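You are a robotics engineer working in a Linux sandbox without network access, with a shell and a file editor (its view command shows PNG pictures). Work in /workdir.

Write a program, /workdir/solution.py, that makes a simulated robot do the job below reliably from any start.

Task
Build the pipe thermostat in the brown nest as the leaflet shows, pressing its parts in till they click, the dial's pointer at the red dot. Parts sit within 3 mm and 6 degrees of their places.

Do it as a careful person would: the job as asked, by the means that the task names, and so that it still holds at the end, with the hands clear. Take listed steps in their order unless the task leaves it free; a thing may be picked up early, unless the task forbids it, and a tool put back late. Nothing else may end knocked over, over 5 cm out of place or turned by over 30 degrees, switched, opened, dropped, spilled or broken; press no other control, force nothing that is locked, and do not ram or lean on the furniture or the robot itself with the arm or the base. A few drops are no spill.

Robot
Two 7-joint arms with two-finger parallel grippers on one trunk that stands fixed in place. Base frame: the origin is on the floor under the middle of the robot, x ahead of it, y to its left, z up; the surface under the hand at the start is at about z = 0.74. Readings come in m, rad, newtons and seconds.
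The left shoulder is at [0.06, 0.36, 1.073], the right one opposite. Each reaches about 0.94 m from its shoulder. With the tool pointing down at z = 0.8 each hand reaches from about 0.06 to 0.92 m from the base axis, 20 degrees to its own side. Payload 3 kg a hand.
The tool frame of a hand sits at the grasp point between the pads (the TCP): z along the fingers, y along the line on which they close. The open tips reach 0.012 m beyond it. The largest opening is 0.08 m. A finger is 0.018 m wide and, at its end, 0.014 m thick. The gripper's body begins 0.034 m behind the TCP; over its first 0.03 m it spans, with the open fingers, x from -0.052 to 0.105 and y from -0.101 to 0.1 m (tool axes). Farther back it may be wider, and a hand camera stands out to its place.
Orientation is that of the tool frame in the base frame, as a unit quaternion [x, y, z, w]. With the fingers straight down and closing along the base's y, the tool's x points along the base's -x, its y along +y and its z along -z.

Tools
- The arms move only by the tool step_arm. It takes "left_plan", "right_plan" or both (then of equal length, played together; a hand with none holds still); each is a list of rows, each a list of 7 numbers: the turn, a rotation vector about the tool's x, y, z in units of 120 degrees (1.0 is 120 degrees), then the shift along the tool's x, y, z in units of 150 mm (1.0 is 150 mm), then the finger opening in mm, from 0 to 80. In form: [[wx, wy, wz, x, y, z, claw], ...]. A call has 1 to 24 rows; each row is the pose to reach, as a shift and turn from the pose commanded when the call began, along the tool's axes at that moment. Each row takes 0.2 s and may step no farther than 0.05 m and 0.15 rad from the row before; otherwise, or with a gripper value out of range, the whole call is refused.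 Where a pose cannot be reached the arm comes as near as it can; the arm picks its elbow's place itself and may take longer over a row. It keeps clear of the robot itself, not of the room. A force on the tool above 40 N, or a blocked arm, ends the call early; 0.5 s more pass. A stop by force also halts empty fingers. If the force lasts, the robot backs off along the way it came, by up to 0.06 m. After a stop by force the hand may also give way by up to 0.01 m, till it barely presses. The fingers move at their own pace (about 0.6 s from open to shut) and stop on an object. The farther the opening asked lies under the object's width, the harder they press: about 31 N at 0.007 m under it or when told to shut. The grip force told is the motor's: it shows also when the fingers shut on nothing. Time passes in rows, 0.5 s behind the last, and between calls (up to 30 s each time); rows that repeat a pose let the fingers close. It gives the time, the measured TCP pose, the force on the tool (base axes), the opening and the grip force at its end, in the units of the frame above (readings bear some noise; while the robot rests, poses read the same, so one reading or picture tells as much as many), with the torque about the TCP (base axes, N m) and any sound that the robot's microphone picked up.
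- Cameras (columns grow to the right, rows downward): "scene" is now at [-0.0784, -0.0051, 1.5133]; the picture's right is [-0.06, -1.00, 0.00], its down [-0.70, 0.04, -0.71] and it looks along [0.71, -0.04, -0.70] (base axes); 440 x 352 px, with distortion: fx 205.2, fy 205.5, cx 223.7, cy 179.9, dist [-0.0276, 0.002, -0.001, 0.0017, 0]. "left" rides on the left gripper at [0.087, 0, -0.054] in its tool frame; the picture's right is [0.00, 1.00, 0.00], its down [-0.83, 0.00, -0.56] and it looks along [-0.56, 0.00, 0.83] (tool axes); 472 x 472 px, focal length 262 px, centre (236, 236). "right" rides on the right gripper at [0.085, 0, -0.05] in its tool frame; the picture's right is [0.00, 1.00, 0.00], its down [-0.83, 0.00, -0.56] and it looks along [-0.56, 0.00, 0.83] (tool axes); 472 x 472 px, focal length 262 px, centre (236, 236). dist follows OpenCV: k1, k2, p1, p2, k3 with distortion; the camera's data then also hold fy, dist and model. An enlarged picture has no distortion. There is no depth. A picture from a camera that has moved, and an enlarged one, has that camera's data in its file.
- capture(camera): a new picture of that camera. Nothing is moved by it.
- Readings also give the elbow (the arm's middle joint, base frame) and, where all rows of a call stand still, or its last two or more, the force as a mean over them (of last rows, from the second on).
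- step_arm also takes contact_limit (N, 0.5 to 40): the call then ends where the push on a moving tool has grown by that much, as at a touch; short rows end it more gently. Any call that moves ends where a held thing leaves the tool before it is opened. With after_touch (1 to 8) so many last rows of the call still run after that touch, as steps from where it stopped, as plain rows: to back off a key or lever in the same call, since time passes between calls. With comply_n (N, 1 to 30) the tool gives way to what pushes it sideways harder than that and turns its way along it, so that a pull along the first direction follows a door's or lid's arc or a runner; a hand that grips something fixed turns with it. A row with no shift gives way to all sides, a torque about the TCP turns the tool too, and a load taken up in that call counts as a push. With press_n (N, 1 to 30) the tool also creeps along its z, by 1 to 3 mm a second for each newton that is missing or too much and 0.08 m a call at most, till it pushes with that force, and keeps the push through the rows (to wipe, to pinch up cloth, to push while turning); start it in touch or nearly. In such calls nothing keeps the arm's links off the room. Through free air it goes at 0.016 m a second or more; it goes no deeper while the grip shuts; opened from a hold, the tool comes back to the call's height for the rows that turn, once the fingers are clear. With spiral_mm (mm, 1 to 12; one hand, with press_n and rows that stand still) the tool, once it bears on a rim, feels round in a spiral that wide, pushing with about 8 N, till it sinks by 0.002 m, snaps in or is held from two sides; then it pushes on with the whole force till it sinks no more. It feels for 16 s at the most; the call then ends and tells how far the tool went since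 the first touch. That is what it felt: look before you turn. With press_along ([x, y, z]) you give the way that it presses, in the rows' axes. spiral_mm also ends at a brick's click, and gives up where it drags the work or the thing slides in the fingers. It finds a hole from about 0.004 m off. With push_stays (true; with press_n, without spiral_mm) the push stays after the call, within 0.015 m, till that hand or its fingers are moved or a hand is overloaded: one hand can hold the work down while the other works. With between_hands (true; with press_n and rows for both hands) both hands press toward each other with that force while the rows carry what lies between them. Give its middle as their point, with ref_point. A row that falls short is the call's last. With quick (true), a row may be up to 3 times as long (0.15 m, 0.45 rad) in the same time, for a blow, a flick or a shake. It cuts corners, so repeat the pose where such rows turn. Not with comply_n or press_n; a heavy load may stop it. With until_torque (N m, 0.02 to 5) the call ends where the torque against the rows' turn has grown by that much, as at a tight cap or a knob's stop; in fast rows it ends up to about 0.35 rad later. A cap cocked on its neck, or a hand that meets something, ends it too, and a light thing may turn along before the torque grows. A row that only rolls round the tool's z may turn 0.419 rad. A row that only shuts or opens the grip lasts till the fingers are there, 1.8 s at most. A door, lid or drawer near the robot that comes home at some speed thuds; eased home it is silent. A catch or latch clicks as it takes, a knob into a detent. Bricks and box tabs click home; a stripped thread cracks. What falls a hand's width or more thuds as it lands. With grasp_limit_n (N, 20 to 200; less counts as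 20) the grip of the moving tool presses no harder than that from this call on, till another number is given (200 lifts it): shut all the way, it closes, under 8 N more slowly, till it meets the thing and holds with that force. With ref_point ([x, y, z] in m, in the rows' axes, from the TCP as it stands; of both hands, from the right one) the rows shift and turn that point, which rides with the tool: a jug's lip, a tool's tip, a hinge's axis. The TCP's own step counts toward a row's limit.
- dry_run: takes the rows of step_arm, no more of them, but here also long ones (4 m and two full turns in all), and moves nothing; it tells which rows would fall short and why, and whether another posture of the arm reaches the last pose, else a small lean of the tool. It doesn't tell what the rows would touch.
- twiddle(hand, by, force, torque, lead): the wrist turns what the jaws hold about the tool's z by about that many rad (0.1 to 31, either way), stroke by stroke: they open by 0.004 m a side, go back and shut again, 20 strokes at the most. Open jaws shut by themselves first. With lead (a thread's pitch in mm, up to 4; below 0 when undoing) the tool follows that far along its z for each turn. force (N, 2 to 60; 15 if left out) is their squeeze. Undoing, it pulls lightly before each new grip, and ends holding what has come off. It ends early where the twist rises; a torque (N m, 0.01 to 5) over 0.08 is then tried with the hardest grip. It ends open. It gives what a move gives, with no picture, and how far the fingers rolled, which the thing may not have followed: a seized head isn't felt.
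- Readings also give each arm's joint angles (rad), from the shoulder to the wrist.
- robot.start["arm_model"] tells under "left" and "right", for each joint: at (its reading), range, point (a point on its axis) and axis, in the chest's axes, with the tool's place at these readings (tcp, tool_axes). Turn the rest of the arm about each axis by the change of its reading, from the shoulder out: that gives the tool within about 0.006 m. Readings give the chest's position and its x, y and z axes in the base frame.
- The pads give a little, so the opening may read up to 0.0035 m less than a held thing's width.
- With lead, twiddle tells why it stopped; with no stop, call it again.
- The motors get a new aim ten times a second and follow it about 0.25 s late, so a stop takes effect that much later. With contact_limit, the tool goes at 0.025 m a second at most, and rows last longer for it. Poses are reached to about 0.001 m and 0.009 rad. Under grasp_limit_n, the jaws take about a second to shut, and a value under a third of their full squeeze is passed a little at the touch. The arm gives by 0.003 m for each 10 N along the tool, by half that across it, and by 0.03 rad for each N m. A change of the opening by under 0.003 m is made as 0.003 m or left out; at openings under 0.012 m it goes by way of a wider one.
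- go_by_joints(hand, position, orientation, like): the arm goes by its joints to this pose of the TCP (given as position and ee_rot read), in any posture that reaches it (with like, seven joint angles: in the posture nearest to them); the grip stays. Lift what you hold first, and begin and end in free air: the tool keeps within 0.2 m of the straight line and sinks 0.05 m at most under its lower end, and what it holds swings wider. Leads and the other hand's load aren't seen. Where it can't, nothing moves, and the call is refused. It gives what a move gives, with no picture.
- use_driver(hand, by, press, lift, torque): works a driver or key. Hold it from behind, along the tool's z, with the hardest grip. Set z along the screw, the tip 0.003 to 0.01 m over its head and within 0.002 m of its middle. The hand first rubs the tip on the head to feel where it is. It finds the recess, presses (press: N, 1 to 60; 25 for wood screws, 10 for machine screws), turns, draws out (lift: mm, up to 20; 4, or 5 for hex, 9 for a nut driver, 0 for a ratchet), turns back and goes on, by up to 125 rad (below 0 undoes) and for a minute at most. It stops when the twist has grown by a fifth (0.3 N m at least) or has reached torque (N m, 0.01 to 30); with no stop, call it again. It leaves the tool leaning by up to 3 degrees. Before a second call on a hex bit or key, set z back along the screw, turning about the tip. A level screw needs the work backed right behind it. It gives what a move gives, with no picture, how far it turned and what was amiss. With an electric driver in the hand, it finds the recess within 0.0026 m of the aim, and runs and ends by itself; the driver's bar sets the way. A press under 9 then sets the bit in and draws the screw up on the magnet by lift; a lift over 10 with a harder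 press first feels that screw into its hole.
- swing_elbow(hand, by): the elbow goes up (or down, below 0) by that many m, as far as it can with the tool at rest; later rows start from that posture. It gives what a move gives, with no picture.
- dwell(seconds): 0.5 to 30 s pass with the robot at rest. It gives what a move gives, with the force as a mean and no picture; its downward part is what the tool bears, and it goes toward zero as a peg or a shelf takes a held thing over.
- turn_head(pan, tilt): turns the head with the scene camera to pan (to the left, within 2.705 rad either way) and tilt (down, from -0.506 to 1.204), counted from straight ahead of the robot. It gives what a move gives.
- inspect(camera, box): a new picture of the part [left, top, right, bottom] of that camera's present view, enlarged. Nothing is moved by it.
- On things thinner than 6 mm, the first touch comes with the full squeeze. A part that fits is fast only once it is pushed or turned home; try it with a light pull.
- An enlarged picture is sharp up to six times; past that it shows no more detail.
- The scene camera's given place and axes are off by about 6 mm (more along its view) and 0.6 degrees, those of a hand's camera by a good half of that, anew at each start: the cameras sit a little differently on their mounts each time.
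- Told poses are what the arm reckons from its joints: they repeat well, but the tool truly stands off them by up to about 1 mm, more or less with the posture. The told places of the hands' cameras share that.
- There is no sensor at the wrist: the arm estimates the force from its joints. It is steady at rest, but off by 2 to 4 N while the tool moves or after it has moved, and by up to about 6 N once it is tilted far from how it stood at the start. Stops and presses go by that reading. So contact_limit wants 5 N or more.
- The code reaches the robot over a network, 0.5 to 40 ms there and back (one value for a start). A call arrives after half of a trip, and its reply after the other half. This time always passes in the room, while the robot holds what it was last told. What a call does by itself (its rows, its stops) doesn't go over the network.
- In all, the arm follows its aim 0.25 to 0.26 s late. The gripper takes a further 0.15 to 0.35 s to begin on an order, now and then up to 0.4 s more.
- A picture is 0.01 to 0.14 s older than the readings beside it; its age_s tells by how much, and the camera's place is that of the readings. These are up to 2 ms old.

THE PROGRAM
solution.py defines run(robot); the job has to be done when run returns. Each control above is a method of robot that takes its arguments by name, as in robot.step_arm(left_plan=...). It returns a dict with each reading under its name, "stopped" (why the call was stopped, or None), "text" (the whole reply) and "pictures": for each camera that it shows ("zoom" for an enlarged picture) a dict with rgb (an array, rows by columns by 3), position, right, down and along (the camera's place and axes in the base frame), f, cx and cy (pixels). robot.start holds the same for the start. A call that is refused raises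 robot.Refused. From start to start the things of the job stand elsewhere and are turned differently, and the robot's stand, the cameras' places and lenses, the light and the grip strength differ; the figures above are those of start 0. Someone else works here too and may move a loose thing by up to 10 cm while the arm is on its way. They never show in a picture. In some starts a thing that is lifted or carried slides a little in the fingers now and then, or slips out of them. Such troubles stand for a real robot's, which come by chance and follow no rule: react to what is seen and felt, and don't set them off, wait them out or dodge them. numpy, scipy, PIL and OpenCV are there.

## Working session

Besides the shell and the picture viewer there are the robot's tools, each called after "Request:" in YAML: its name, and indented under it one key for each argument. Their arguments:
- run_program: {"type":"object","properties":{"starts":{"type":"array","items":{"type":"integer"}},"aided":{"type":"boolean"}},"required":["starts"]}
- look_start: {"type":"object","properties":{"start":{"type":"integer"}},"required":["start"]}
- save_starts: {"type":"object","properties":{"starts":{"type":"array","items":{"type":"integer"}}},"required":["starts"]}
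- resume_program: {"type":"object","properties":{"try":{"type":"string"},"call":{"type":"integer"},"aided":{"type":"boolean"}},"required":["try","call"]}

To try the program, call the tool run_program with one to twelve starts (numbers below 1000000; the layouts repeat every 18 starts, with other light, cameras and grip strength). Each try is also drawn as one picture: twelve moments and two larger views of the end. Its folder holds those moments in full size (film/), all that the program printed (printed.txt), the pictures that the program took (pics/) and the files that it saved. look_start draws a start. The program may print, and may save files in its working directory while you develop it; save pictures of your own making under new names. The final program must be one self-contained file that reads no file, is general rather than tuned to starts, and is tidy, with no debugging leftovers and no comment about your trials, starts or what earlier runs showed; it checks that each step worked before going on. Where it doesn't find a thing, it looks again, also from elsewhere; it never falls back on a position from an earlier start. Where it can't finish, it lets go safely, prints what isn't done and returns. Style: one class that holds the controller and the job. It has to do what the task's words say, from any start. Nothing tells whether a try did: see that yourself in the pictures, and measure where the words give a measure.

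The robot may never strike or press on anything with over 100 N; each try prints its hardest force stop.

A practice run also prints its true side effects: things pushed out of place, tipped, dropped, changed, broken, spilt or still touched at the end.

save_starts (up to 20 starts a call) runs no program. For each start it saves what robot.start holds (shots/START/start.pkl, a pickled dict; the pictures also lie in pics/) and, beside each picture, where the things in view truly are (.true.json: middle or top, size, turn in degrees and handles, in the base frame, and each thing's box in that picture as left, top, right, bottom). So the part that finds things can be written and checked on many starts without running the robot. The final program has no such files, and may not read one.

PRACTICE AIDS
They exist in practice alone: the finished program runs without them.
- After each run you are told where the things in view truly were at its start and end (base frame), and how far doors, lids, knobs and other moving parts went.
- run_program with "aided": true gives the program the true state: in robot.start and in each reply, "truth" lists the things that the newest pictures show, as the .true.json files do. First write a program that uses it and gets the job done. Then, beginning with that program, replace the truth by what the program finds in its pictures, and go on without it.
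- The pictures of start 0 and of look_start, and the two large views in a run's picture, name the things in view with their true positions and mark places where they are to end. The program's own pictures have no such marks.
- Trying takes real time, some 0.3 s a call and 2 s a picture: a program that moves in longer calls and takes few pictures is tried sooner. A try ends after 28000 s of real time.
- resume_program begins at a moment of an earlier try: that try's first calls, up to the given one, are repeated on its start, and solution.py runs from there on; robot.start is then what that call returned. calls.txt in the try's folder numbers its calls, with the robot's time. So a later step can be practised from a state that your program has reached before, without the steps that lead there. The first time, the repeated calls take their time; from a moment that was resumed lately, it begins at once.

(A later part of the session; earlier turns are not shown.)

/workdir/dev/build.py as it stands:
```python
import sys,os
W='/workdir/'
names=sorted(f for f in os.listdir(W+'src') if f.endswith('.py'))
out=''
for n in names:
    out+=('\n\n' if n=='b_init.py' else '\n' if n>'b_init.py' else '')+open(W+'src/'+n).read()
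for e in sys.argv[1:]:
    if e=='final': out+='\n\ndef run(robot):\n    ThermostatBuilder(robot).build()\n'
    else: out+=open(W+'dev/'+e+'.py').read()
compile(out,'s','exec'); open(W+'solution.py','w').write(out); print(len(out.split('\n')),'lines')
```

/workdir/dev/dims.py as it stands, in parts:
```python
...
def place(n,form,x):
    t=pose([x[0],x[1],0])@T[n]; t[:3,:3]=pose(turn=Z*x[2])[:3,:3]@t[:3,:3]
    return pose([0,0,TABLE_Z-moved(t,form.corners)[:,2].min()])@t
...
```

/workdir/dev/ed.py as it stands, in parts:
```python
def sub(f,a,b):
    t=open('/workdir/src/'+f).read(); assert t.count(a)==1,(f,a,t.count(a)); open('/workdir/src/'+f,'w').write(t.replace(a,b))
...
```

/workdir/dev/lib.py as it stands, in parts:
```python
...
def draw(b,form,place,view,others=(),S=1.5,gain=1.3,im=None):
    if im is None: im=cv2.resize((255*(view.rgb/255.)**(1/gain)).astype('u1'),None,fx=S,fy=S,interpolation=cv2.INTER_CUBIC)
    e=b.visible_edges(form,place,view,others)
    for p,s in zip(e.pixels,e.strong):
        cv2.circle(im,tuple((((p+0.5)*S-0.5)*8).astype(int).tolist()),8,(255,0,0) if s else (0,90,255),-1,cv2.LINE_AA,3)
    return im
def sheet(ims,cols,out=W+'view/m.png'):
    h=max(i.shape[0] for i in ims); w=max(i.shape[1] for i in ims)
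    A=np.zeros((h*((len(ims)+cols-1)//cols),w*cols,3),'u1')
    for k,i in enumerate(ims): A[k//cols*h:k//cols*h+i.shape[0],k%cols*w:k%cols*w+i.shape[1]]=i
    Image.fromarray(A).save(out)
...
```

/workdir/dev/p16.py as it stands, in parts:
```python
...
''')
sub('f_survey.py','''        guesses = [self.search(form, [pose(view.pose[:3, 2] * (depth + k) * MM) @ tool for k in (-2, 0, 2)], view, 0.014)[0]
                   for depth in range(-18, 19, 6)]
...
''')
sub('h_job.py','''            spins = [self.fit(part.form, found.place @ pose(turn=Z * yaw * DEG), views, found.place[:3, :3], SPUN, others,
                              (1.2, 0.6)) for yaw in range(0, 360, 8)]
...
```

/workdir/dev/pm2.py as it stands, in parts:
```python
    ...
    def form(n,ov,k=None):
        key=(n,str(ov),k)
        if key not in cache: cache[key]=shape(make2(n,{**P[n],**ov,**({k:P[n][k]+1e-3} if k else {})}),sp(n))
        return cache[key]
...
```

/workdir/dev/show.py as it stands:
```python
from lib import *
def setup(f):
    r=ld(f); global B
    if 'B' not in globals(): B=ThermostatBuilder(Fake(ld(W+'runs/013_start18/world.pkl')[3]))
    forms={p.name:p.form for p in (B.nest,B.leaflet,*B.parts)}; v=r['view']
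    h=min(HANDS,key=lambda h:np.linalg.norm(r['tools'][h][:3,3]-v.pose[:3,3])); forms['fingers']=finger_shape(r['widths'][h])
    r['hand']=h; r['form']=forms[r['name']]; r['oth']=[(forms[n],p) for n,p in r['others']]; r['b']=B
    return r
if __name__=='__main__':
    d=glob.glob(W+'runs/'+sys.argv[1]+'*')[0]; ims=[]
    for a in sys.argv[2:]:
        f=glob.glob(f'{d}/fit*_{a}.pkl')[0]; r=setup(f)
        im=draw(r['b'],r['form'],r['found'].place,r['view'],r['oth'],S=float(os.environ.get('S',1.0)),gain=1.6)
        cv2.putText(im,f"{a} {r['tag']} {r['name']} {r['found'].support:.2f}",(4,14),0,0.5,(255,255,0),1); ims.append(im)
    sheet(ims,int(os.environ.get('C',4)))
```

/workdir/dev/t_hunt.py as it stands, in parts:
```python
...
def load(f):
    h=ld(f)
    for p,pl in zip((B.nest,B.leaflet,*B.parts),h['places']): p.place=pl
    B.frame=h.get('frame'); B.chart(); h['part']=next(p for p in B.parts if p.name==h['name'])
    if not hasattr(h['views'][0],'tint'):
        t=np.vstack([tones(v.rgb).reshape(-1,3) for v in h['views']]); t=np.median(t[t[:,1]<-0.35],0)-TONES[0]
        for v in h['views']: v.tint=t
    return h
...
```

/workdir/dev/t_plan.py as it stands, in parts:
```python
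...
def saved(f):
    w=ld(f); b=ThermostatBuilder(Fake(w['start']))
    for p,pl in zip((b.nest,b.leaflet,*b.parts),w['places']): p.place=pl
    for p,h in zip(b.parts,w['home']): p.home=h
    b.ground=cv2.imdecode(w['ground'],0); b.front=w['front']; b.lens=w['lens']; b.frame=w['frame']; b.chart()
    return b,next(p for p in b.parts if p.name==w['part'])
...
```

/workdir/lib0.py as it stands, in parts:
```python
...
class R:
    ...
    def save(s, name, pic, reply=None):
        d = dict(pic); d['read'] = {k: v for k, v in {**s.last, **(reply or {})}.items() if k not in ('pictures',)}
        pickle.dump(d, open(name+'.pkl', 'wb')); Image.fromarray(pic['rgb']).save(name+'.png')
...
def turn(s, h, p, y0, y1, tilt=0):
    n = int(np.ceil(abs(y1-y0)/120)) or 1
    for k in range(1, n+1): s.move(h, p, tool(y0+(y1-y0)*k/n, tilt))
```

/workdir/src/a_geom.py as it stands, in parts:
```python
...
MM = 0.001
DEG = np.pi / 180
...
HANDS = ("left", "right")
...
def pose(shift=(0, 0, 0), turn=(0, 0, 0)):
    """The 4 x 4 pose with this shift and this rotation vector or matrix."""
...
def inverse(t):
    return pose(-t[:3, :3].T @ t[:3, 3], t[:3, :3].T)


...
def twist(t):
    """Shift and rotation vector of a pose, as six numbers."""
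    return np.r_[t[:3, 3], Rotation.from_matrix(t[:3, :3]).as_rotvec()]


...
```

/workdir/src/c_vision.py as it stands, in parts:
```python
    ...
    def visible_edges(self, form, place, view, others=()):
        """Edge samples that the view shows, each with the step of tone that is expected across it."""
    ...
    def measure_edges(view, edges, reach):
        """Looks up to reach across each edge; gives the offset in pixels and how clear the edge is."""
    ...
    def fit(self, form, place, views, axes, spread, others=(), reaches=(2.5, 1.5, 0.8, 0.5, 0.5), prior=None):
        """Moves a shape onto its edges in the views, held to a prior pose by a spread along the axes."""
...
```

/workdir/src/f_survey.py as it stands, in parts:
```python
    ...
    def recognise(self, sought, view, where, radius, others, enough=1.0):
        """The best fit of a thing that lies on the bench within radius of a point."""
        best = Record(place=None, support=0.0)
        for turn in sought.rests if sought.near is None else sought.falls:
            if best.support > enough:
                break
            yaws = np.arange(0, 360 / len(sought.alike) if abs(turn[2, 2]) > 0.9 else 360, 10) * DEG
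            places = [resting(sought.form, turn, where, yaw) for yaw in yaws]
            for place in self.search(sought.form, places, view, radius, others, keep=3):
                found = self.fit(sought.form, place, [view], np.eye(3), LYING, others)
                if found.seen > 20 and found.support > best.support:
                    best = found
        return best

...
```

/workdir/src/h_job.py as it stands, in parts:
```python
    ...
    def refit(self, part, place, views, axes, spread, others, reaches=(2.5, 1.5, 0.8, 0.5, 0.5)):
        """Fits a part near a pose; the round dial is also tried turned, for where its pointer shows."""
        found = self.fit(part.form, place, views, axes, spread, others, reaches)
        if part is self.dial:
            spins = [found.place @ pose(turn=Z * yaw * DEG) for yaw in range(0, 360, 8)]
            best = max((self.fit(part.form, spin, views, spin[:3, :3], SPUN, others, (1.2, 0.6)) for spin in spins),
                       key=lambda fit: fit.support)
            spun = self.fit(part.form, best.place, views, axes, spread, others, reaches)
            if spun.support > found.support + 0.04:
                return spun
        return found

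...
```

View /workdir/runs/031_start85/film.png

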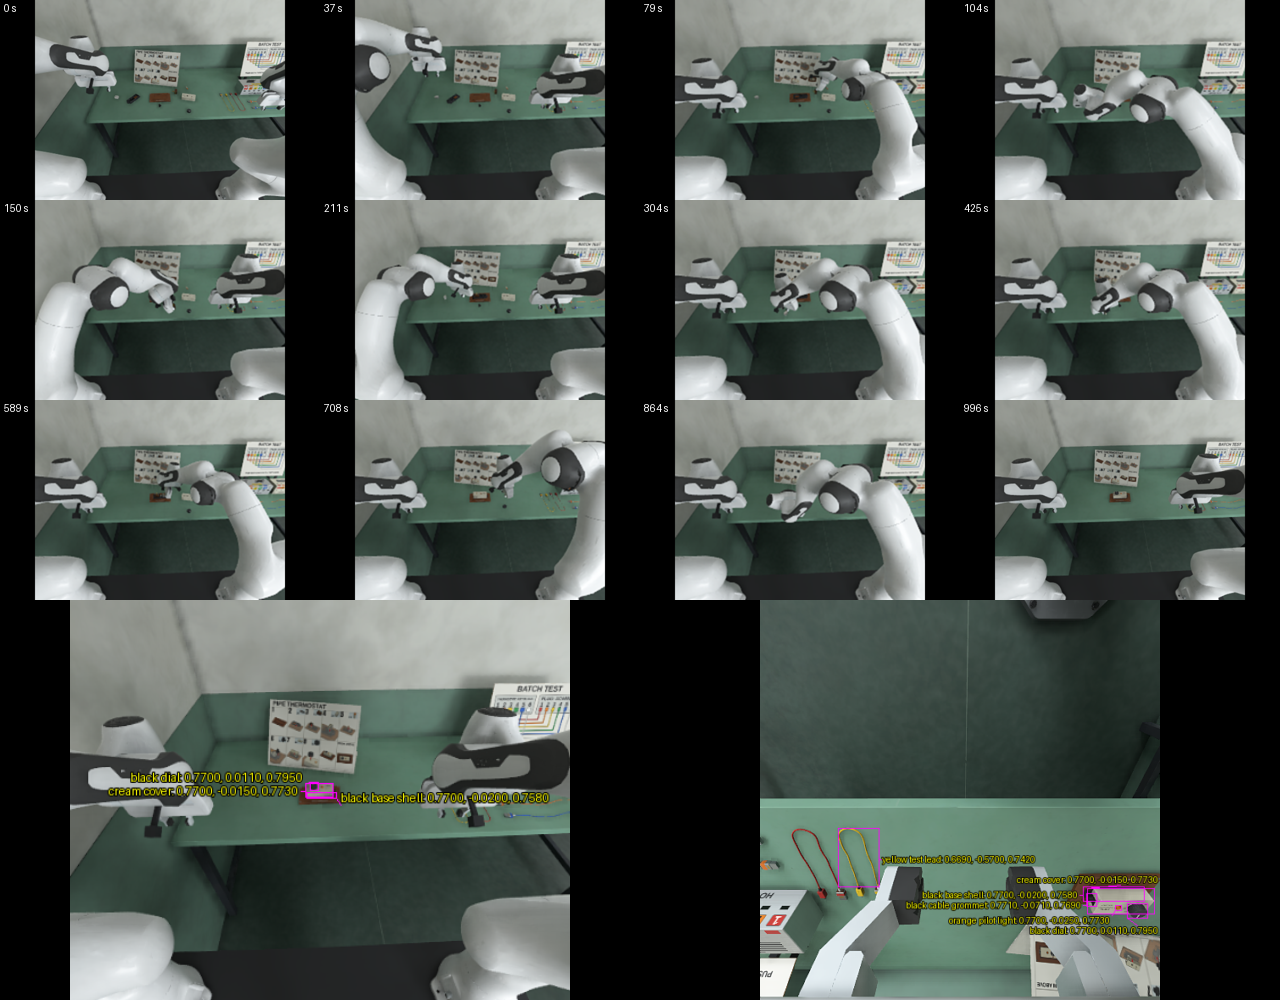

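```bash
cd /workdir; grep -n "^##" runs/031_start87/log.txt | head -32 | cut -c1-150; echo; sed -n '575,790p' runs/031_start85/log.txt | grep -n "^##" | grep -v "## rec" | cut -c1-170
```

```text
4:## calibrate left True [84.39, -2.55, -54.78, -26.68, -27.11, 86.96]
8:## calibrate right True [87.13, 2.15, -52.1, -27.13, -26.62, 87.17]
14:## rec nest [0.77  0.084 0.75 ] 0.04 1.00
16:## rec base shell [ 0.667 -0.109  0.75 ] 0.029 0.06
17:## rec cover [ 0.667 -0.109  0.75 ] 0.031 0.94
19:## rec switch [0.799 0.242 0.75 ] 0.022 0.94
21:## rec dial [0.711 0.261 0.75 ] 0.016 0.12
22:## rec terminal block [0.711 0.261 0.75 ] 0.018 0.92
24:## rec base shell [0.804 0.35  0.75 ] 0.019 0.14
25:## rec dial [0.804 0.35  0.75 ] 0.049 0.42
26:## rec grommet [0.804 0.35  0.75 ] 0.054 0.48
28:## rec grommet [ 0.822 -0.123  0.75 ] 0.014 0.37
29:## rec pilot light [ 0.822 -0.123  0.75 ] 0.011 0.18
30:## rec dial [ 0.822 -0.123  0.75 ] 0.009 0.94
32:## rec pilot light [ 0.86  -0.181  0.75 ] 0.017 0.95
34:## rec grommet [ 0.759 -0.21   0.75 ] 0.008 0.97
38:## rec base shell [ 0.692 -0.47   0.75 ] 0.071 0.04
40:## rec base shell [ 0.696 -0.538  0.75 ] 0.07 0.12
42:## rec base shell [ 0.729 -0.582  0.75 ] 0.032 0.12
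48:## rec base shell [0.791 0.369 0.75 ] 0.024 0.39
52:## rec base shell [0.793 0.367 0.75 ] 0.024 0.45
57:## rec base shell [ 0.748 -0.448  0.75 ] 0.013 0.06
61:## rec base shell [ 0.691 -0.47   0.75 ] 0.07 0.05
63:## rec base shell [ 0.696 -0.559  0.75 ] 0.074 0.03
65:## rec base shell [ 0.825 -0.676  0.75 ] 0.044 0.14
72:## rec base shell [0.792 0.368 0.75 ] 0.025 0.53
73:## survey False ['base shell']
78:## rec base shell [0.805 0.348 0.75 ] 0.016 0.07
84:## rec base shell [0.792 0.368 0.75 ] 0.024 0.40
85:## strays [([0.805, 0.348], 0.055), ([0.792, 0.368], 0.063)] near [0.771 0.084 0.741]
93:## hunt062 base shell [0.805 0.348 0.75 ] 0.014 3 e1427 s0.85 n879 [0.793 0.369 0.747] up [-0.  0.  1.] 17s
94:## survey True []

6:## fit392_95 look_again dial s0.65 n147 [-0.34, -0.02, 0.46, 0.06, -0.06, -4.0]
7:## fit392_96 look_again dial s0.63 n140 [0.04, 0.01, 0.03, 0.05, -0.05, -2.64]
13:## dest [ 0.601 -0.007  0.759]
41:## strays [([0.594, -0.001], 0.017)] near [ 0.598 -0.     0.757]
46:## TRAVEL FAILED right [589.37, 18.12, 888.64, 105.63, 137.66, -7.39]
49:## hunt421 dial [ 0.594 -0.001  0.75 ] 0.014 3 e182 s0.64 n516 [0.595 0.001 0.755] up [-0.75 -0.66 -0.  ] 31s
50:## survey True []
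51:## plan dial right w31 tilt 45 yaw 113 ROUGH {'direct': True}
55:## fit424_97 look_again dial s0.91 n80 [-0.84, 0.05, -0.37, 0.01, 0.0, -0.18]
56:## fit424_98 look_again dial s0.97 n58 [-0.12, 0.01, -0.28, 0.02, 0.01, 0.17]
57:## plan dial right w34 tilt 45 yaw 128 ROUGH {'direct': True}
61:## fit427_99 look_again dial s0.81 n80 [-0.45, -0.37, -0.03, 0.02, 0.0, 0.13]
62:## fit427_100 look_again dial s0.98 n58 [0.05, 0.04, -0.08, 0.02, 0.01, -0.18]
63:## plan dial right w31 tilt 45 yaw 113 ROUGH {'direct': True}
67:## fit430_101 look_again dial s0.88 n81 [0.8, 0.08, -0.06, -0.0, 0.0, -0.07]
68:## fit430_102 look_again dial s0.97 n58 [-0.01, 0.02, -0.1, 0.0, 0.0, -0.02]
69:## plan dial right w31 tilt 45 yaw 113 ROUGH {'direct': True}
73:## fit433_103 look_again dial s0.97 n56 [-0.39, 0.2, 0.04, 0.01, 0.01, -0.11]
74:## fit433_104 look_again dial s0.97 n56 [-0.02, -0.01, 0.04, 0.02, 0.01, 0.04]
79:## dest [ 0.621 -0.202  0.744]
100:## survey True []
101:## plan dial right w31 tilt -10 yaw 158 seat {'direct': True}
106:## fit455_105 look_again dial s0.84 n224 [-0.24, -0.1, -0.39, 0.0, -0.05, 0.82]
107:## fit455_106 look_again dial s0.84 n224 [-0.0, 0.01, -0.01, 0.01, -0.04, 0.13]
113:## fit460_107 refit_load dial s0.74 n165 [0.47, -0.02, -0.41, 0.19, 0.58, -0.32]
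114:## slid? True best 0.75 [0.39, 0.01, -0.42, 0.18, 0.59, -0.32]
115:## dest seat
118:## fit462_108 refit_load dial s0.88 n165 [-0.18, -0.02, 0.22, -0.09, -0.25, 0.19]
120:## fit463_109 refit_work nest s0.98 n178 [-0.2, 0.19, 0.58, 0.09, 0.06, -0.13]
121:## fit463_110 refit_work cover s0.98 n234 [0.37, -0.54, 0.02, 0.0, -0.0, 0.02]
124:## fit465_111 refit_load dial s0.86 n165 [-0.04, -0.0, 0.03, -0.01, -0.03, 0.13]
126:## fit466_112 refit_work nest s0.91 n165 [0.18, -0.32, 0.0, -0.04, 0.02, -0.03]
127:## fit466_113 refit_work cover s0.91 n202 [0.32, -0.49, 0.03, 0.0, -0.01, 0.04]
131:## pressed dial True click part in frame [-1.16, 0.58, -2.13, 0.92, 0.5, 0.13]
136:## fit473_114 refit_work nest s0.99 n177 [0.13, 0.27, -0.34, 0.03, -0.04, 0.02]
137:## fit473_115 refit_work cover s0.97 n197 [0.39, -0.48, 0.01, -0.0, -0.0, 0.03]
139:## fit474_116 check dial s0.95 n181 [0.02, 0.27, -0.22, -0.2, 0.08, -7.18]
140:## fit474_117 check dial s0.95 n181 [0.0, -0.0, 0.0, -0.13, -0.09, 0.1]
141:## plan dial left w31 tilt -0 yaw -82 seat {'direct': True}
142:## ADJUST dial
147:## fit478_118 look_again dial s0.92 n221 [-0.18, -1.13, 0.25, 0.02, -0.0, -1.0]
148:## fit478_119 look_again dial s0.92 n223 [0.0, 0.01, 0.02, 0.02, 0.0, 0.12]
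157:## fit486_120 refit_work nest s0.93 n227 [-0.31, -0.3, 0.59, 0.02, -0.04, 0.12]
158:## fit486_121 refit_work cover s0.98 n226 [0.33, -0.1, 0.05, 0.01, -0.01, 0.13]
160:## fit487_122 check dial s0.92 n226 [0.07, -0.14, -0.49, 0.28, 0.15, 0.02]
161:## fit487_123 check dial s0.91 n226 [0.01, -0.03, -0.03, 0.09, 0.04, 0.1]
```

```bash
cd /workdir; ls runs/031_start87/pics | head -70 | tr '\n' ' '; cat dev/show2.py
```

```text
000_left.json 000_left.png 000_right.json 000_right.png 000_scene.json 000_scene.png 001_left.json 001_left.png 003_zoom.json 003_zoom.png 004_zoom.json 004_zoom.png 005_right.json 005_right.png 006_zoom.json 006_zoom.png 007_zoom.json 007_zoom.png 012_right.json 012_right.png 013_zoom.json 013_zoom.png 014_zoom.json 014_zoom.png 015_zoom.json 015_zoom.png 016_zoom.json 016_zoom.png 017_zoom.json 017_zoom.png 018_zoom.json 018_zoom.png 019_zoom.json 019_zoom.png 021_zoom.json 021_zoom.png 023_right.json 023_right.png 024_zoom.json 024_zoom.png 025_zoom.json 025_zoom.png 026_zoom.json 026_zoom.png 031_left.json 031_left.png 032_zoom.json 032_zoom.png 035_left.json 035_left.png 036_zoom.json 036_zoom.png 040_right.json 040_right.png 041_zoom.json 041_zoom.png 043_right.json 043_right.png 044_zoom.json 044_zoom.png 045_zoom.json 045_zoom.png 046_zoom.json 046_zoom.png 050_left.json 050_left.png 052_left.json 052_left.png 053_zoom.json 053_zoom.png from show import *
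ims=[]
for a in sys.argv[1:]:
    run,i=a.split(':'); raw=i.endswith('r'); i=i.rstrip('r'); r=setup(glob.glob(W+f'runs/{run[:3]}_start{run[4:]}/fit*_{i}.pkl')[0]); S=float(os.environ.get('S',1.0))
    im=cv2.resize((255*(r['view'].rgb/255.)**(1/1.6)).astype('u1'),None,fx=S,fy=S) if raw else draw(r['b'],r['form'],r['found'].place,r['view'],r['oth'],S=S,gain=1.6)
    cv2.putText(im,f"{a} {r['tag']} {r['name']} {r['found'].support:.2f}",(4,14),0,0.5,(255,255,0),1); ims.append(im)
sheet(ims,int(os.environ.get('C',4)))
```

```bash
cd /workdir; python - <<'EOF'
from PIL import Image
import numpy as np
fs=['031_left','032_zoom','035_left','036_zoom','052_left','053_zoom']
A=np.vstack([np.hstack([np.array(Image.open(f'runs/031_start87/pics/{f}.png').convert('RGB').resize((472,472))) for f in fs[k:k+3]]) for k in (0,3)])
Image.fromarray(A).save('view/m.png')
EOF
grep -h "rec base shell" runs/029*/log.txt runs/031*/log.txt | awk '$NF>0.38{print $NF}' | sort | tr '\n' ' '
```

```text
0.39 0.40 0.44 0.45 0.45 0.51 0.53 0.58 0.60 0.66 0.72 0.73 0.73 0.73 0.74 0.75 0.77 0.77 0.77 0.77 0.77 0.78 0.79 0.79 0.80 0.80 0.80 0.80 0.82 0.82 0.82 0.84 0.86 0.87 0.89 0.90 0.90 
```

View /workdir/view/m.png

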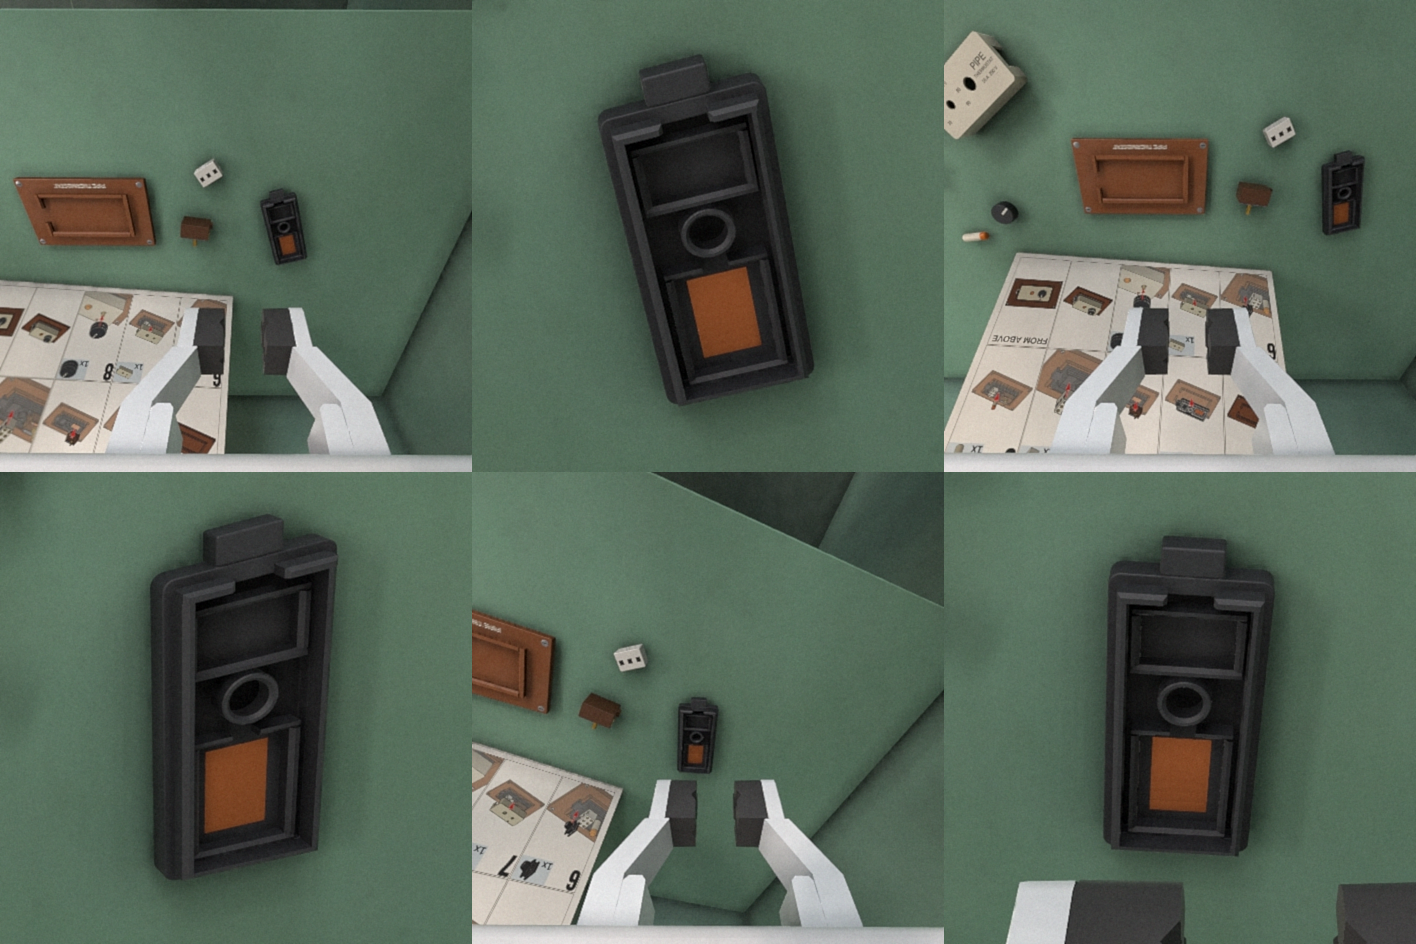

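```bash
cd /workdir/dev; cat ../runs/031_start87/pics/032_zoom.json | head -c 600; echo; cat > t_dark.py <<'EOF'
from t_plan import *
import json
b,p=saved(W+'runs/031_start87/world062.pkl')
print({h:np.round(b.lens[h].tint,2) for h in HANDS})
ims=[]
for n in ('032','036','053'):
    j=json.load(open(W+f'runs/031_start87/pics/{n}_zoom.json')); rgb=np.array(Image.open(W+f'runs/031_start87/pics/{n}_zoom.png').convert('RGB'))
    raw=b.robot.start['pictures']['left']
    from scipy.spatial.transform import Rotation as R
    def cam(j): return pose(j['position'],R.from_matrix(np.c_[j['right'],j['down'],j['along']]).as_matrix())
    tool0=pose(b.robot.start['left_position'],R.from_quat(b.robot.start['left_ee_rot']).as_matrix())
    P=cam(j)@inverse(cam(raw))@tool0@b.lens['left'].on_tool
    v=Record(rgb=rgb,pose=P,f=j['f'],centre=np.array([j['cx'],j['cy']])-0.5,tint=b.lens['left'].tint)
    r=b.recognise(p,v,np.array([0.792,0.368,0.75]),0.024,[])
    e=b.visible_edges(p.form,r.place,v); off,cl=b.measure_edges(v,e,0.5*MM)
    print(n,'%.2f'%r.support,'clear',np.round(np.percentile(cl[e.strong],[10,30,50,70,90]),2),'off mm',np.round(np.percentile(np.abs(off/e.scale)[e.strong],[30,50,70,90])*1e3,2),np.round(r.place[:3,3],4),'table',np.median(rgb[:40,:40].reshape(-1,3),0))
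    ims.append(draw(b,p.form,r.place,v,S=1))
sheet(ims,3)
EOF
python t_dark.py
```

```text
{"position": [0.6081, 0.3004, 1.0904], "right": [-0.0007, 1.0, -0.0002], "down": [0.8727, 0.0007, 0.4882], "along": [0.4882, 0.0001, -0.8727], "f": 1189.6, "cx": 18.2, "cy": 272.3, "age_s": 0.027}
{'left': array([-0.27,  0.18,  0.03], dtype=float32), 'right': array([-0.26,  0.23,  0.03], dtype=float32)}
032 0.37 clear [0.08 0.15 0.59 0.99 1.  ] off mm [0.17 0.29 0.43 0.65] [0.7961 0.3707 0.7401] table [ 89. 113.  95.]
036 0.50 clear [0.14 0.5  0.74 0.97 1.  ] off mm [0.13 0.25 0.45 0.72] [0.7978 0.3686 0.7398] table [71. 92. 75.]
053 0.88 clear [0.69 0.87 0.99 1.   1.  ] off mm [0.04 0.08 0.12 0.33] [0.7979 0.3694 0.7388] table [ 82. 106.  88.]
```

View /workdir/view/m.png

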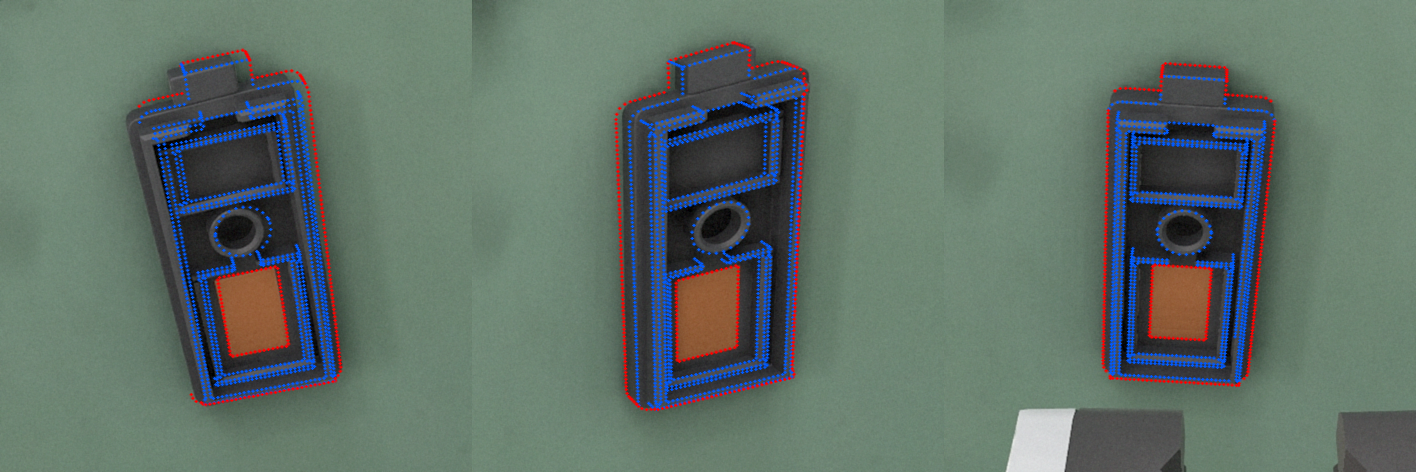

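```bash
cd /workdir/dev; cat > p17.py <<'EOF'
from ed import *
sub('f_survey.py','''        best = Record(place=None, support=0.0)
''','''        best = Record(place=None, support=0.0)
        step = np.clip(4.5 * MM / sought.form.radius, 4 * DEG, 10 * DEG)
''')
sub('f_survey.py','''np.arange(0, 360 / len(sought.alike) if abs(turn[2, 2]) > 0.9 else 360, 10) * DEG''','''np.arange(0, 2 * np.pi / (len(sought.alike) if abs(turn[2, 2]) > 0.9 else 1), step)''')
sub('h_job.py','''for spin in spins),
                       key=lambda fit: fit.support)''','''for spin in spins),
                       key=lambda fit: fit.evidence)''')
sub('h_job.py','''            if spun.support > found.support + 0.04:
''','''            if spun.support > found.support + 0.04 and spun.evidence > found.evidence:
''')
EOF
python p17.py; python t_dark.py; cat show.py | head -30
```

```text
{'left': array([-0.27,  0.18,  0.03], dtype=float32), 'right': array([-0.26,  0.23,  0.03], dtype=float32)}
032 0.90 clear [0.67 0.87 1.   1.   1.  ] off mm [0.05 0.07 0.11 0.2 ] [0.7975 0.3694 0.7389] table [ 89. 113.  95.]
036 0.83 clear [0.61 0.76 0.87 1.   1.  ] off mm [0.08 0.13 0.24 0.37] [0.7979 0.3697 0.7391] table [71. 92. 75.]
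053 0.88 clear [0.69 0.87 0.99 1.   1.  ] off mm [0.05 0.07 0.12 0.33] [0.7979 0.3694 0.7388] table [ 82. 106.  88.]
from lib import *
def setup(f):
    r=ld(f); global B
    if 'B' not in globals(): B=ThermostatBuilder(Fake(ld(W+'runs/013_start18/world.pkl')[3]))
    forms={p.name:p.form for p in (B.nest,B.leaflet,*B.parts)}; v=r['view']
    h=min(HANDS,key=lambda h:np.linalg.norm(r['tools'][h][:3,3]-v.pose[:3,3])); forms['fingers']=finger_shape(r['widths'][h])
    r['hand']=h; r['form']=forms[r['name']]; r['oth']=[(forms[n],p) for n,p in r['others']]; r['b']=B
    return r
if __name__=='__main__':
    d=glob.glob(W+'runs/'+sys.argv[1]+'*')[0]; ims=[]
    for a in sys.argv[2:]:
        f=glob.glob(f'{d}/fit*_{a}.pkl')[0]; r=setup(f)
        im=draw(r['b'],r['form'],r['found'].place,r['view'],r['oth'],S=float(os.environ.get('S',1.0)),gain=1.6)
        cv2.putText(im,f"{a} {r['tag']} {r['name']} {r['found'].support:.2f}",(4,14),0,0.5,(255,255,0),1); ims.append(im)
    sheet(ims,int(os.environ.get('C',4)))
```

```bash
cd /workdir/dev; cat > t_dial.py <<'EOF'
from show import *
import re
for d in sorted(glob.glob(W+'runs/031*')):
    L=[l for l in open(d+'/log.txt') if re.match(r'## fit\S+ (check|look_again) dial',l)]
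    out=[]
    for l in L[::2]:
        r=setup(d+'/'+l.split()[1]+'.pkl'); b=r['b']; ref=b.refit(b.dial,r['place'],[r['view']],r['axes'],r['spread'],r['oth'])
        t=b.refit(b.dial,ref.place@pose(turn=Z*2.0),[r['view']],r['axes'],r['spread'],r['oth'])
        out.append('%s %.2f d%.1f/%.1f'%(r['tag'][0],ref.support,twist(inverse(r['found'].place)@ref.place)[5]/DEG,twist(inverse(ref.place)@t.place)[5]/DEG))
    print(d[-7:],out,flush=True)
EOF
python t_dial.py; cd ..; python dev/build.py proxy exp4 inject
```

```text
start85 ['l 0.90 d0.0/-0.0', 'l 0.65 d-0.0/113.8', 'l 0.90 d0.0/114.6', 'l 0.82 d-0.0/114.6', 'l 0.88 d-0.0/114.6', 'l 0.97 d-0.0/114.6', 'l 0.84 d-0.0/-0.1', 'c 0.95 d0.0/-0.8', 'l 0.92 d0.0/0.0', 'c 0.92 d0.0/-0.0']
start86 ['l 0.88 d-0.0/0.0', 'c 0.88 d0.0/-0.0']
start87 ['l 0.86 d-0.0/0.1', 'l 0.89 d-0.0/0.0', 'c 0.88 d0.0/-0.0']
start89 ['l 0.85 d-0.0/0.0', 'c 0.88 d0.0/-0.1']
start90 ['l 0.84 d-0.0/-0.0', 'c 0.91 d0.0/-0.2']
start91 ['l 0.88 d-0.0/0.0', 'c 0.92 d0.0/0.0']
start92 ['l 0.92 d0.0/-0.0', 'l 0.89 d-0.0/0.0', 'c 0.93 d0.0/-0.1']
start93 ['l 0.89 d-0.0/-0.1', 'c 0.94 d0.0/0.0']
start94 ['l 0.84 d-0.0/-0.1', 'c 0.89 d0.0/-0.2']
start95 ['l 0.90 d-0.0/-0.0', 'c 0.96 d0.0/-0.1']
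start96 ['l 0.88 d-0.0/0.0', 'c 0.91 d0.0/-0.0']
start97 ['l 0.89 d-0.0/-0.1', 'c 0.90 d0.0/-0.3']
1738 lines
```

Request:
run_program:
  starts: [98,99,100,101,102,103,104,105,106,107]

```text
start 98: the program ran to its end; ended at 421 s after 279 calls; force stops 0; side effects: none; picture: runs/032_start98/film.png
truly, at the start (base frame, m): black base shell middle [0.752, 0.2, 0.748], turned -82.0 degrees; brown bimetal switch middle [0.754, 0.378, 0.754], turned 179.0 degrees; white terminal block middle [0.847, 0.119, 0.749], turned 157.0 degrees; orange pilot light middle [0.763, -0.248, 0.746], turned -115.0 degrees; black cable grommet middle [0.674, -0.054, 0.749], turned 118.0 degrees; cream cover middle [0.652, -0.202, 0.754], turned -59.0 degrees; black dial middle [0.783, -0.344, 0.747], turned 19.0 degrees; red test lead middle [0.673, -0.66, 0.742]; yellow test lead middle [0.669, -0.57, 0.742]; red test plug middle [0.787, -0.682, 0.745], turned -90.0 degrees; red sample thermostat middle [0.79, -0.638, 0.745], turned -90.0 degrees; yellow test plug middle [0.779, -0.592, 0.745], turned -90.0 degrees; yellow sample thermostat middle [0.782, -0.548, 0.745], turned -90.0 degrees
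truly, at the end (base frame, m): black base shell middle [0.77, -0.02, 0.758], turned -90.0 degrees; brown bimetal switch middle [0.77, 0.009, 0.775], turned -90.0 degrees; white terminal block middle [0.931, -0.046, 0.751], turned -85.0 degrees; black cable grommet middle [0.674, -0.054, 0.749], turned 118.0 degrees; cream cover middle [0.652, -0.202, 0.754], turned -59.0 degrees; black dial middle [0.783, -0.344, 0.747], turned 19.0 degrees; yellow test lead middle [0.669, -0.57, 0.742]
Not done; not in place: terminal block, pilot light, grommet, cover, dial
home 1100000 648s

start 99: the program ran to its end; ended at 1026 s after 526 calls; force stops 0; side effects: none; picture: runs/032_start99/film.png
truly, at the start (base frame, m): black base shell middle [0.648, 0.289, 0.748], turned 157.0 degrees; brown bimetal switch middle [0.868, 0.253, 0.754], turned -71.0 degrees; white terminal block middle [0.879, 0.128, 0.749], turned -21.0 degrees; orange pilot light middle [0.626, 0.178, 0.746], turned -111.0 degrees; black cable grommet middle [0.733, 0.012, 0.749], turned 145.0 degrees; cream cover middle [0.76, -0.053, 0.754], turned -169.0 degrees; black dial middle [0.658, -0.179, 0.747], turned 96.0 degrees; yellow test lead middle [0.669, -0.37, 0.742]; yellow sample thermostat middle [0.782, -0.348, 0.745], turned -90.0 degrees; red test lead middle [0.673, -0.46, 0.742]; yellow test plug middle [0.78, -0.392, 0.745], turned -90.0 degrees
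truly, at the end (base frame, m): black base shell middle [0.77, 0.18, 0.758], turned -90.0 degrees; brown bimetal switch middle [0.77, 0.209, 0.775], turned -90.0 degrees; white terminal block middle [0.77, 0.153, 0.765], turned 90.0 degrees; orange pilot light middle [0.77, 0.175, 0.773], turned -74.0 degrees; black cable grommet middle [0.77, 0.129, 0.769], turned -90.0 degrees; cream cover middle [0.626, 0.373, 0.754], turned 105.0 degrees; black dial middle [0.658, -0.179, 0.747], turned 96.0 degrees; yellow test lead middle [0.669, -0.37, 0.742]; red test lead middle [0.673, -0.46, 0.742]
Not done; not in place: cover, dial
home 1111100 1439s

start 100: the program ran to its end; ended at 762 s after 244 calls; force stops 0; side effects: none; picture: runs/032_start100/film.png
truly, at the start (base frame, m): black base shell middle [0.674, 0.237, 0.748], turned 97.0 degrees; brown bimetal switch middle [0.804, 0.223, 0.754], turned 44.0 degrees; white terminal block middle [0.704, 0.394, 0.749], turned 152.0 degrees; orange pilot light middle [0.72, -0.128, 0.746], turned -100.0 degrees; black cable grommet middle [0.624, -0.161, 0.749], turned 104.0 degrees; cream cover middle [0.622, 0.067, 0.754], turned 158.0 degrees; black dial middle [0.68, -0.209, 0.747], turned -133.0 degrees
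truly, at the end (base frame, m): black base shell middle [0.845, 0.052, 0.753], turned -90.0 degrees; brown bimetal switch middle [0.804, 0.223, 0.754], turned 44.0 degrees; white terminal block middle [0.704, 0.394, 0.749], turned 152.0 degrees; orange pilot light middle [0.72, -0.128, 0.746], turned -100.0 degrees; black cable grommet middle [0.624, -0.161, 0.749], turned 104.0 degrees; cream cover middle [0.622, 0.067, 0.754], turned 158.0 degrees; black dial middle [0.68, -0.209, 0.747], turned -133.0 degrees; yellow test lead middle [0.669, -0.52, 0.742]
Not done; not in place: base shell, switch, terminal block, pilot light, grommet, cover, dial
home 0000000 1381s

start 101: the program ran to its end; ended at 1081 s after 556 calls; force stops 0; side effects: none; picture: runs/032_start101/film.png
truly, at the start (base frame, m): black base shell middle [0.766, 0.184, 0.748], turned 37.0 degrees; brown bimetal switch middle [0.676, -0.141, 0.754], turned 175.0 degrees; white terminal block middle [0.662, 0.066, 0.749], turned -107.0 degrees; orange pilot light middle [0.776, -0.277, 0.746], turned 147.0 degrees; black cable grommet middle [0.829, -0.175, 0.749], turned -145.0 degrees; cream cover middle [0.782, -0.372, 0.754], turned -96.0 degrees; black dial middle [0.669, -0.216, 0.747], turned 140.0 degrees; yellow test lead middle [0.669, -0.57, 0.742]
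truly, at the end (base frame, m): black base shell middle [0.77, -0.02, 0.758], turned -91.0 degrees; brown bimetal switch middle [0.77, 0.009, 0.775], turned -90.0 degrees; white terminal block middle [0.77, -0.047, 0.765], turned 89.0 degrees; orange pilot light middle [0.77, -0.025, 0.773], turned 126.0 degrees; black cable grommet middle [0.77, -0.07, 0.769], turned -91.0 degrees; cream cover middle [0.77, -0.015, 0.773], turned -91.0 degrees; black dial middle [0.77, 0.011, 0.795], turned -90.0 degrees; yellow test lead middle [0.669, -0.57, 0.742]
The thermostat is built.
home 1111111 1491s

start 102: the program ran to its end; ended at 673 s after 355 calls; force stops 0; side effects: none; picture: runs/032_start102/film.png
truly, at the start (base frame, m): black base shell middle [0.703, 0.175, 0.748], turned 85.0 degrees; brown bimetal switch middle [0.819, 0.123, 0.754], turned 150.0 degrees; white terminal block middle [0.823, 0.204, 0.749], turned 9.0 degrees; orange pilot light middle [0.859, -0.213, 0.746], turned 157.0 degrees; black cable grommet middle [0.785, -0.282, 0.749], turned 122.0 degrees; cream cover middle [0.673, -0.338, 0.754], turned 169.0 degrees; black dial middle [0.841, -0.344, 0.747], turned 125.0 degrees; yellow test lead middle [0.669, -0.57, 0.742]
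truly, at the end (base frame, m): black base shell middle [0.77, -0.021, 0.758], turned -90.0 degrees; orange pilot light middle [0.77, -0.026, 0.773], turned -102.0 degrees; black cable grommet middle [0.77, -0.071, 0.769], turned -90.0 degrees; cream cover middle [0.77, -0.016, 0.773], turned -90.0 degrees; black dial middle [0.77, 0.01, 0.795], turned -87.0 degrees; yellow test lead middle [0.669, -0.57, 0.742]
The thermostat is built.
home 1111111 1099s

start 103: the program ran to its end; ended at 788 s after 415 calls; force stops 0; side effects: none; picture: runs/032_start103/film.png
truly, at the start (base frame, m): black base shell middle [0.76, 0.213, 0.748], turned 139.0 degrees; brown bimetal switch middle [0.83, -0.148, 0.754], turned 172.0 degrees; white terminal block middle [0.786, 0.356, 0.749], turned 157.0 degrees; orange pilot light middle [0.889, -0.265, 0.746], turned 15.0 degrees; black cable grommet middle [0.668, -0.013, 0.749], turned -85.0 degrees; cream cover middle [0.753, -0.256, 0.754], turned 76.0 degrees; black dial middle [0.604, -0.234, 0.747], turned 95.0 degrees; yellow test lead middle [0.669, -0.57, 0.742]
truly, at the end (base frame, m): black base shell middle [0.77, -0.02, 0.758], turned -90.0 degrees; brown bimetal switch middle [0.77, 0.009, 0.775], turned -90.0 degrees; white terminal block middle [0.77, -0.047, 0.765], turned -90.0 degrees; orange pilot light middle [0.77, -0.025, 0.773], turned -103.0 degrees; black cable grommet middle [0.77, -0.071, 0.769], turned -90.0 degrees; cream cover middle [0.77, -0.015, 0.773], turned -90.0 degrees; black dial middle [0.77, 0.011, 0.795], turned -91.0 degrees; yellow test lead middle [0.669, -0.57, 0.742]
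The thermostat is built.
home 1111111 1215s

start 104: the program ran to its end; ended at 773 s after 388 calls; force stops 0; side effects: none; picture: runs/032_start104/film.png
truly, at the start (base frame, m): black base shell middle [0.615, 0.048, 0.748], turned 84.0 degrees; brown bimetal switch middle [0.748, 0.368, 0.754], turned -90.0 degrees; white terminal block middle [0.625, 0.162, 0.749], turned -12.0 degrees; orange pilot light middle [0.729, 0.182, 0.746], turned 112.0 degrees; black cable grommet middle [0.769, -0.128, 0.749], turned 5.0 degrees; cream cover middle [0.681, -0.146, 0.754], turned 24.0 degrees; black dial middle [0.711, -0.307, 0.747], turned -112.0 degrees; yellow test lead middle [0.669, -0.52, 0.742]; yellow sample thermostat middle [0.782, -0.498, 0.745], turned -90.0 degrees
truly, at the end (base frame, m): black base shell middle [0.77, 0.029, 0.758], turned -90.0 degrees; brown bimetal switch middle [0.77, 0.058, 0.775], turned -90.0 degrees; white terminal block middle [0.77, 0.002, 0.765], turned 90.0 degrees; orange pilot light middle [0.77, 0.024, 0.773], turned 68.0 degrees; black cable grommet middle [0.911, 0.012, 0.751], turned -129.0 degrees; cream cover middle [0.681, -0.146, 0.754], turned 24.0 degrees; black dial middle [0.711, -0.307, 0.747], turned -112.0 degrees; yellow test lead middle [0.669, -0.52, 0.742]
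Not done; not in place: grommet, cover, dial
home 1111000 1148s

start 105: the program ran to its end; ended at 861 s after 390 calls; force stops 0; side effects: none; picture: runs/032_start105/film.png
truly, at the start (base frame, m): black base shell middle [0.793, 0.368, 0.748], turned -164.0 degrees; brown bimetal switch middle [0.799, 0.239, 0.754], turned 83.0 degrees; white terminal block middle [0.709, 0.261, 0.749], turned 33.0 degrees; orange pilot light middle [0.864, -0.18, 0.746], turned -83.0 degrees; black cable grommet middle [0.761, -0.21, 0.749], turned -37.0 degrees; cream cover middle [0.663, -0.103, 0.754], turned 125.0 degrees; black dial middle [0.822, -0.122, 0.747], turned 45.0 degrees; yellow test lead middle [0.669, -0.47, 0.742]; yellow sample thermostat middle [0.782, -0.448, 0.745], turned -90.0 degrees
truly, at the end (base frame, m): black base shell middle [0.77, 0.08, 0.758], turned -90.0 degrees; brown bimetal switch middle [0.77, 0.109, 0.775], turned -90.0 degrees; white terminal block middle [0.77, 0.053, 0.765], turned -90.0 degrees; orange pilot light middle [0.759, 0.076, 0.769], turned -104.0 degrees; black cable grommet middle [0.761, -0.21, 0.749], turned -37.0 degrees; cream cover middle [0.663, -0.103, 0.754], turned 125.0 degrees; black dial middle [0.822, -0.122, 0.747], turned 45.0 degrees; yellow test lead middle [0.669, -0.47, 0.742]; red test lead middle [0.673, -0.56, 0.742]
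Not done; not in place: pilot light, grommet, cover, dial
home 1110000 1281s

start 106: the program ran to its end; ended at 1038 s after 514 calls; force stops 0; side effects: none; picture: runs/032_start106/film.png
truly, at the start (base frame, m): black base shell middle [0.848, 0.357, 0.748], turned -113.0 degrees; brown bimetal switch middle [0.67, 0.159, 0.754], turned 52.0 degrees; white terminal block middle [0.722, 0.34, 0.749], turned -99.0 degrees; orange pilot light middle [0.842, 0.241, 0.746], turned 58.0 degrees; black cable grommet middle [0.71, -0.02, 0.749], turned 40.0 degrees; cream cover middle [0.795, -0.177, 0.754], turned 7.0 degrees; black dial middle [0.838, -0.314, 0.747], turned -106.0 degrees
truly, at the end (base frame, m): black base shell middle [0.82, 0.03, 0.758], turned -90.0 degrees; orange pilot light middle [0.82, 0.025, 0.773], turned 116.0 degrees; black cable grommet middle [0.82, -0.02, 0.769], turned -90.0 degrees; cream cover middle [0.82, 0.035, 0.773], turned -90.0 degrees; black dial middle [0.82, 0.061, 0.795], turned -90.0 degrees; yellow test lead middle [0.719, -0.52, 0.742]
The thermostat is built.
home 1111111 1446s

start 107: the program ran to its end; ended at 836 s after 432 calls; force stops 0; side effects: none; picture: runs/032_start107/film.png
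truly, at the start (base frame, m): black base shell middle [0.805, 0.206, 0.748], turned -163.0 degrees; brown bimetal switch middle [0.616, 0.162, 0.754], turned -98.0 degrees; white terminal block middle [0.77, 0.339, 0.749], turned -35.0 degrees; orange pilot light middle [0.845, -0.095, 0.746], turned 11.0 degrees; black cable grommet middle [0.835, -0.14, 0.749], turned 175.0 degrees; cream cover middle [0.654, -0.212, 0.754], turned 163.0 degrees; black dial middle [0.82, -0.391, 0.747], turned -117.0 degrees; yellow test lead middle [0.669, -0.57, 0.742]; yellow sample thermostat middle [0.782, -0.548, 0.745], turned -90.0 degrees
truly, at the end (base frame, m): black base shell middle [0.77, -0.021, 0.758], turned -90.0 degrees; brown bimetal switch middle [0.77, 0.008, 0.775], turned -90.0 degrees; white terminal block middle [0.77, -0.048, 0.765], turned -90.0 degrees; orange pilot light middle [0.77, -0.026, 0.773], turned -90.0 degrees; black cable grommet middle [0.771, -0.071, 0.769], turned -88.0 degrees; cream cover middle [0.77, -0.016, 0.773], turned -90.0 degrees; black dial middle [0.77, 0.01, 0.795], turned -88.0 degrees; yellow test lead middle [0.669, -0.57, 0.742]
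The thermostat is built.
home 1111111 1363s
```

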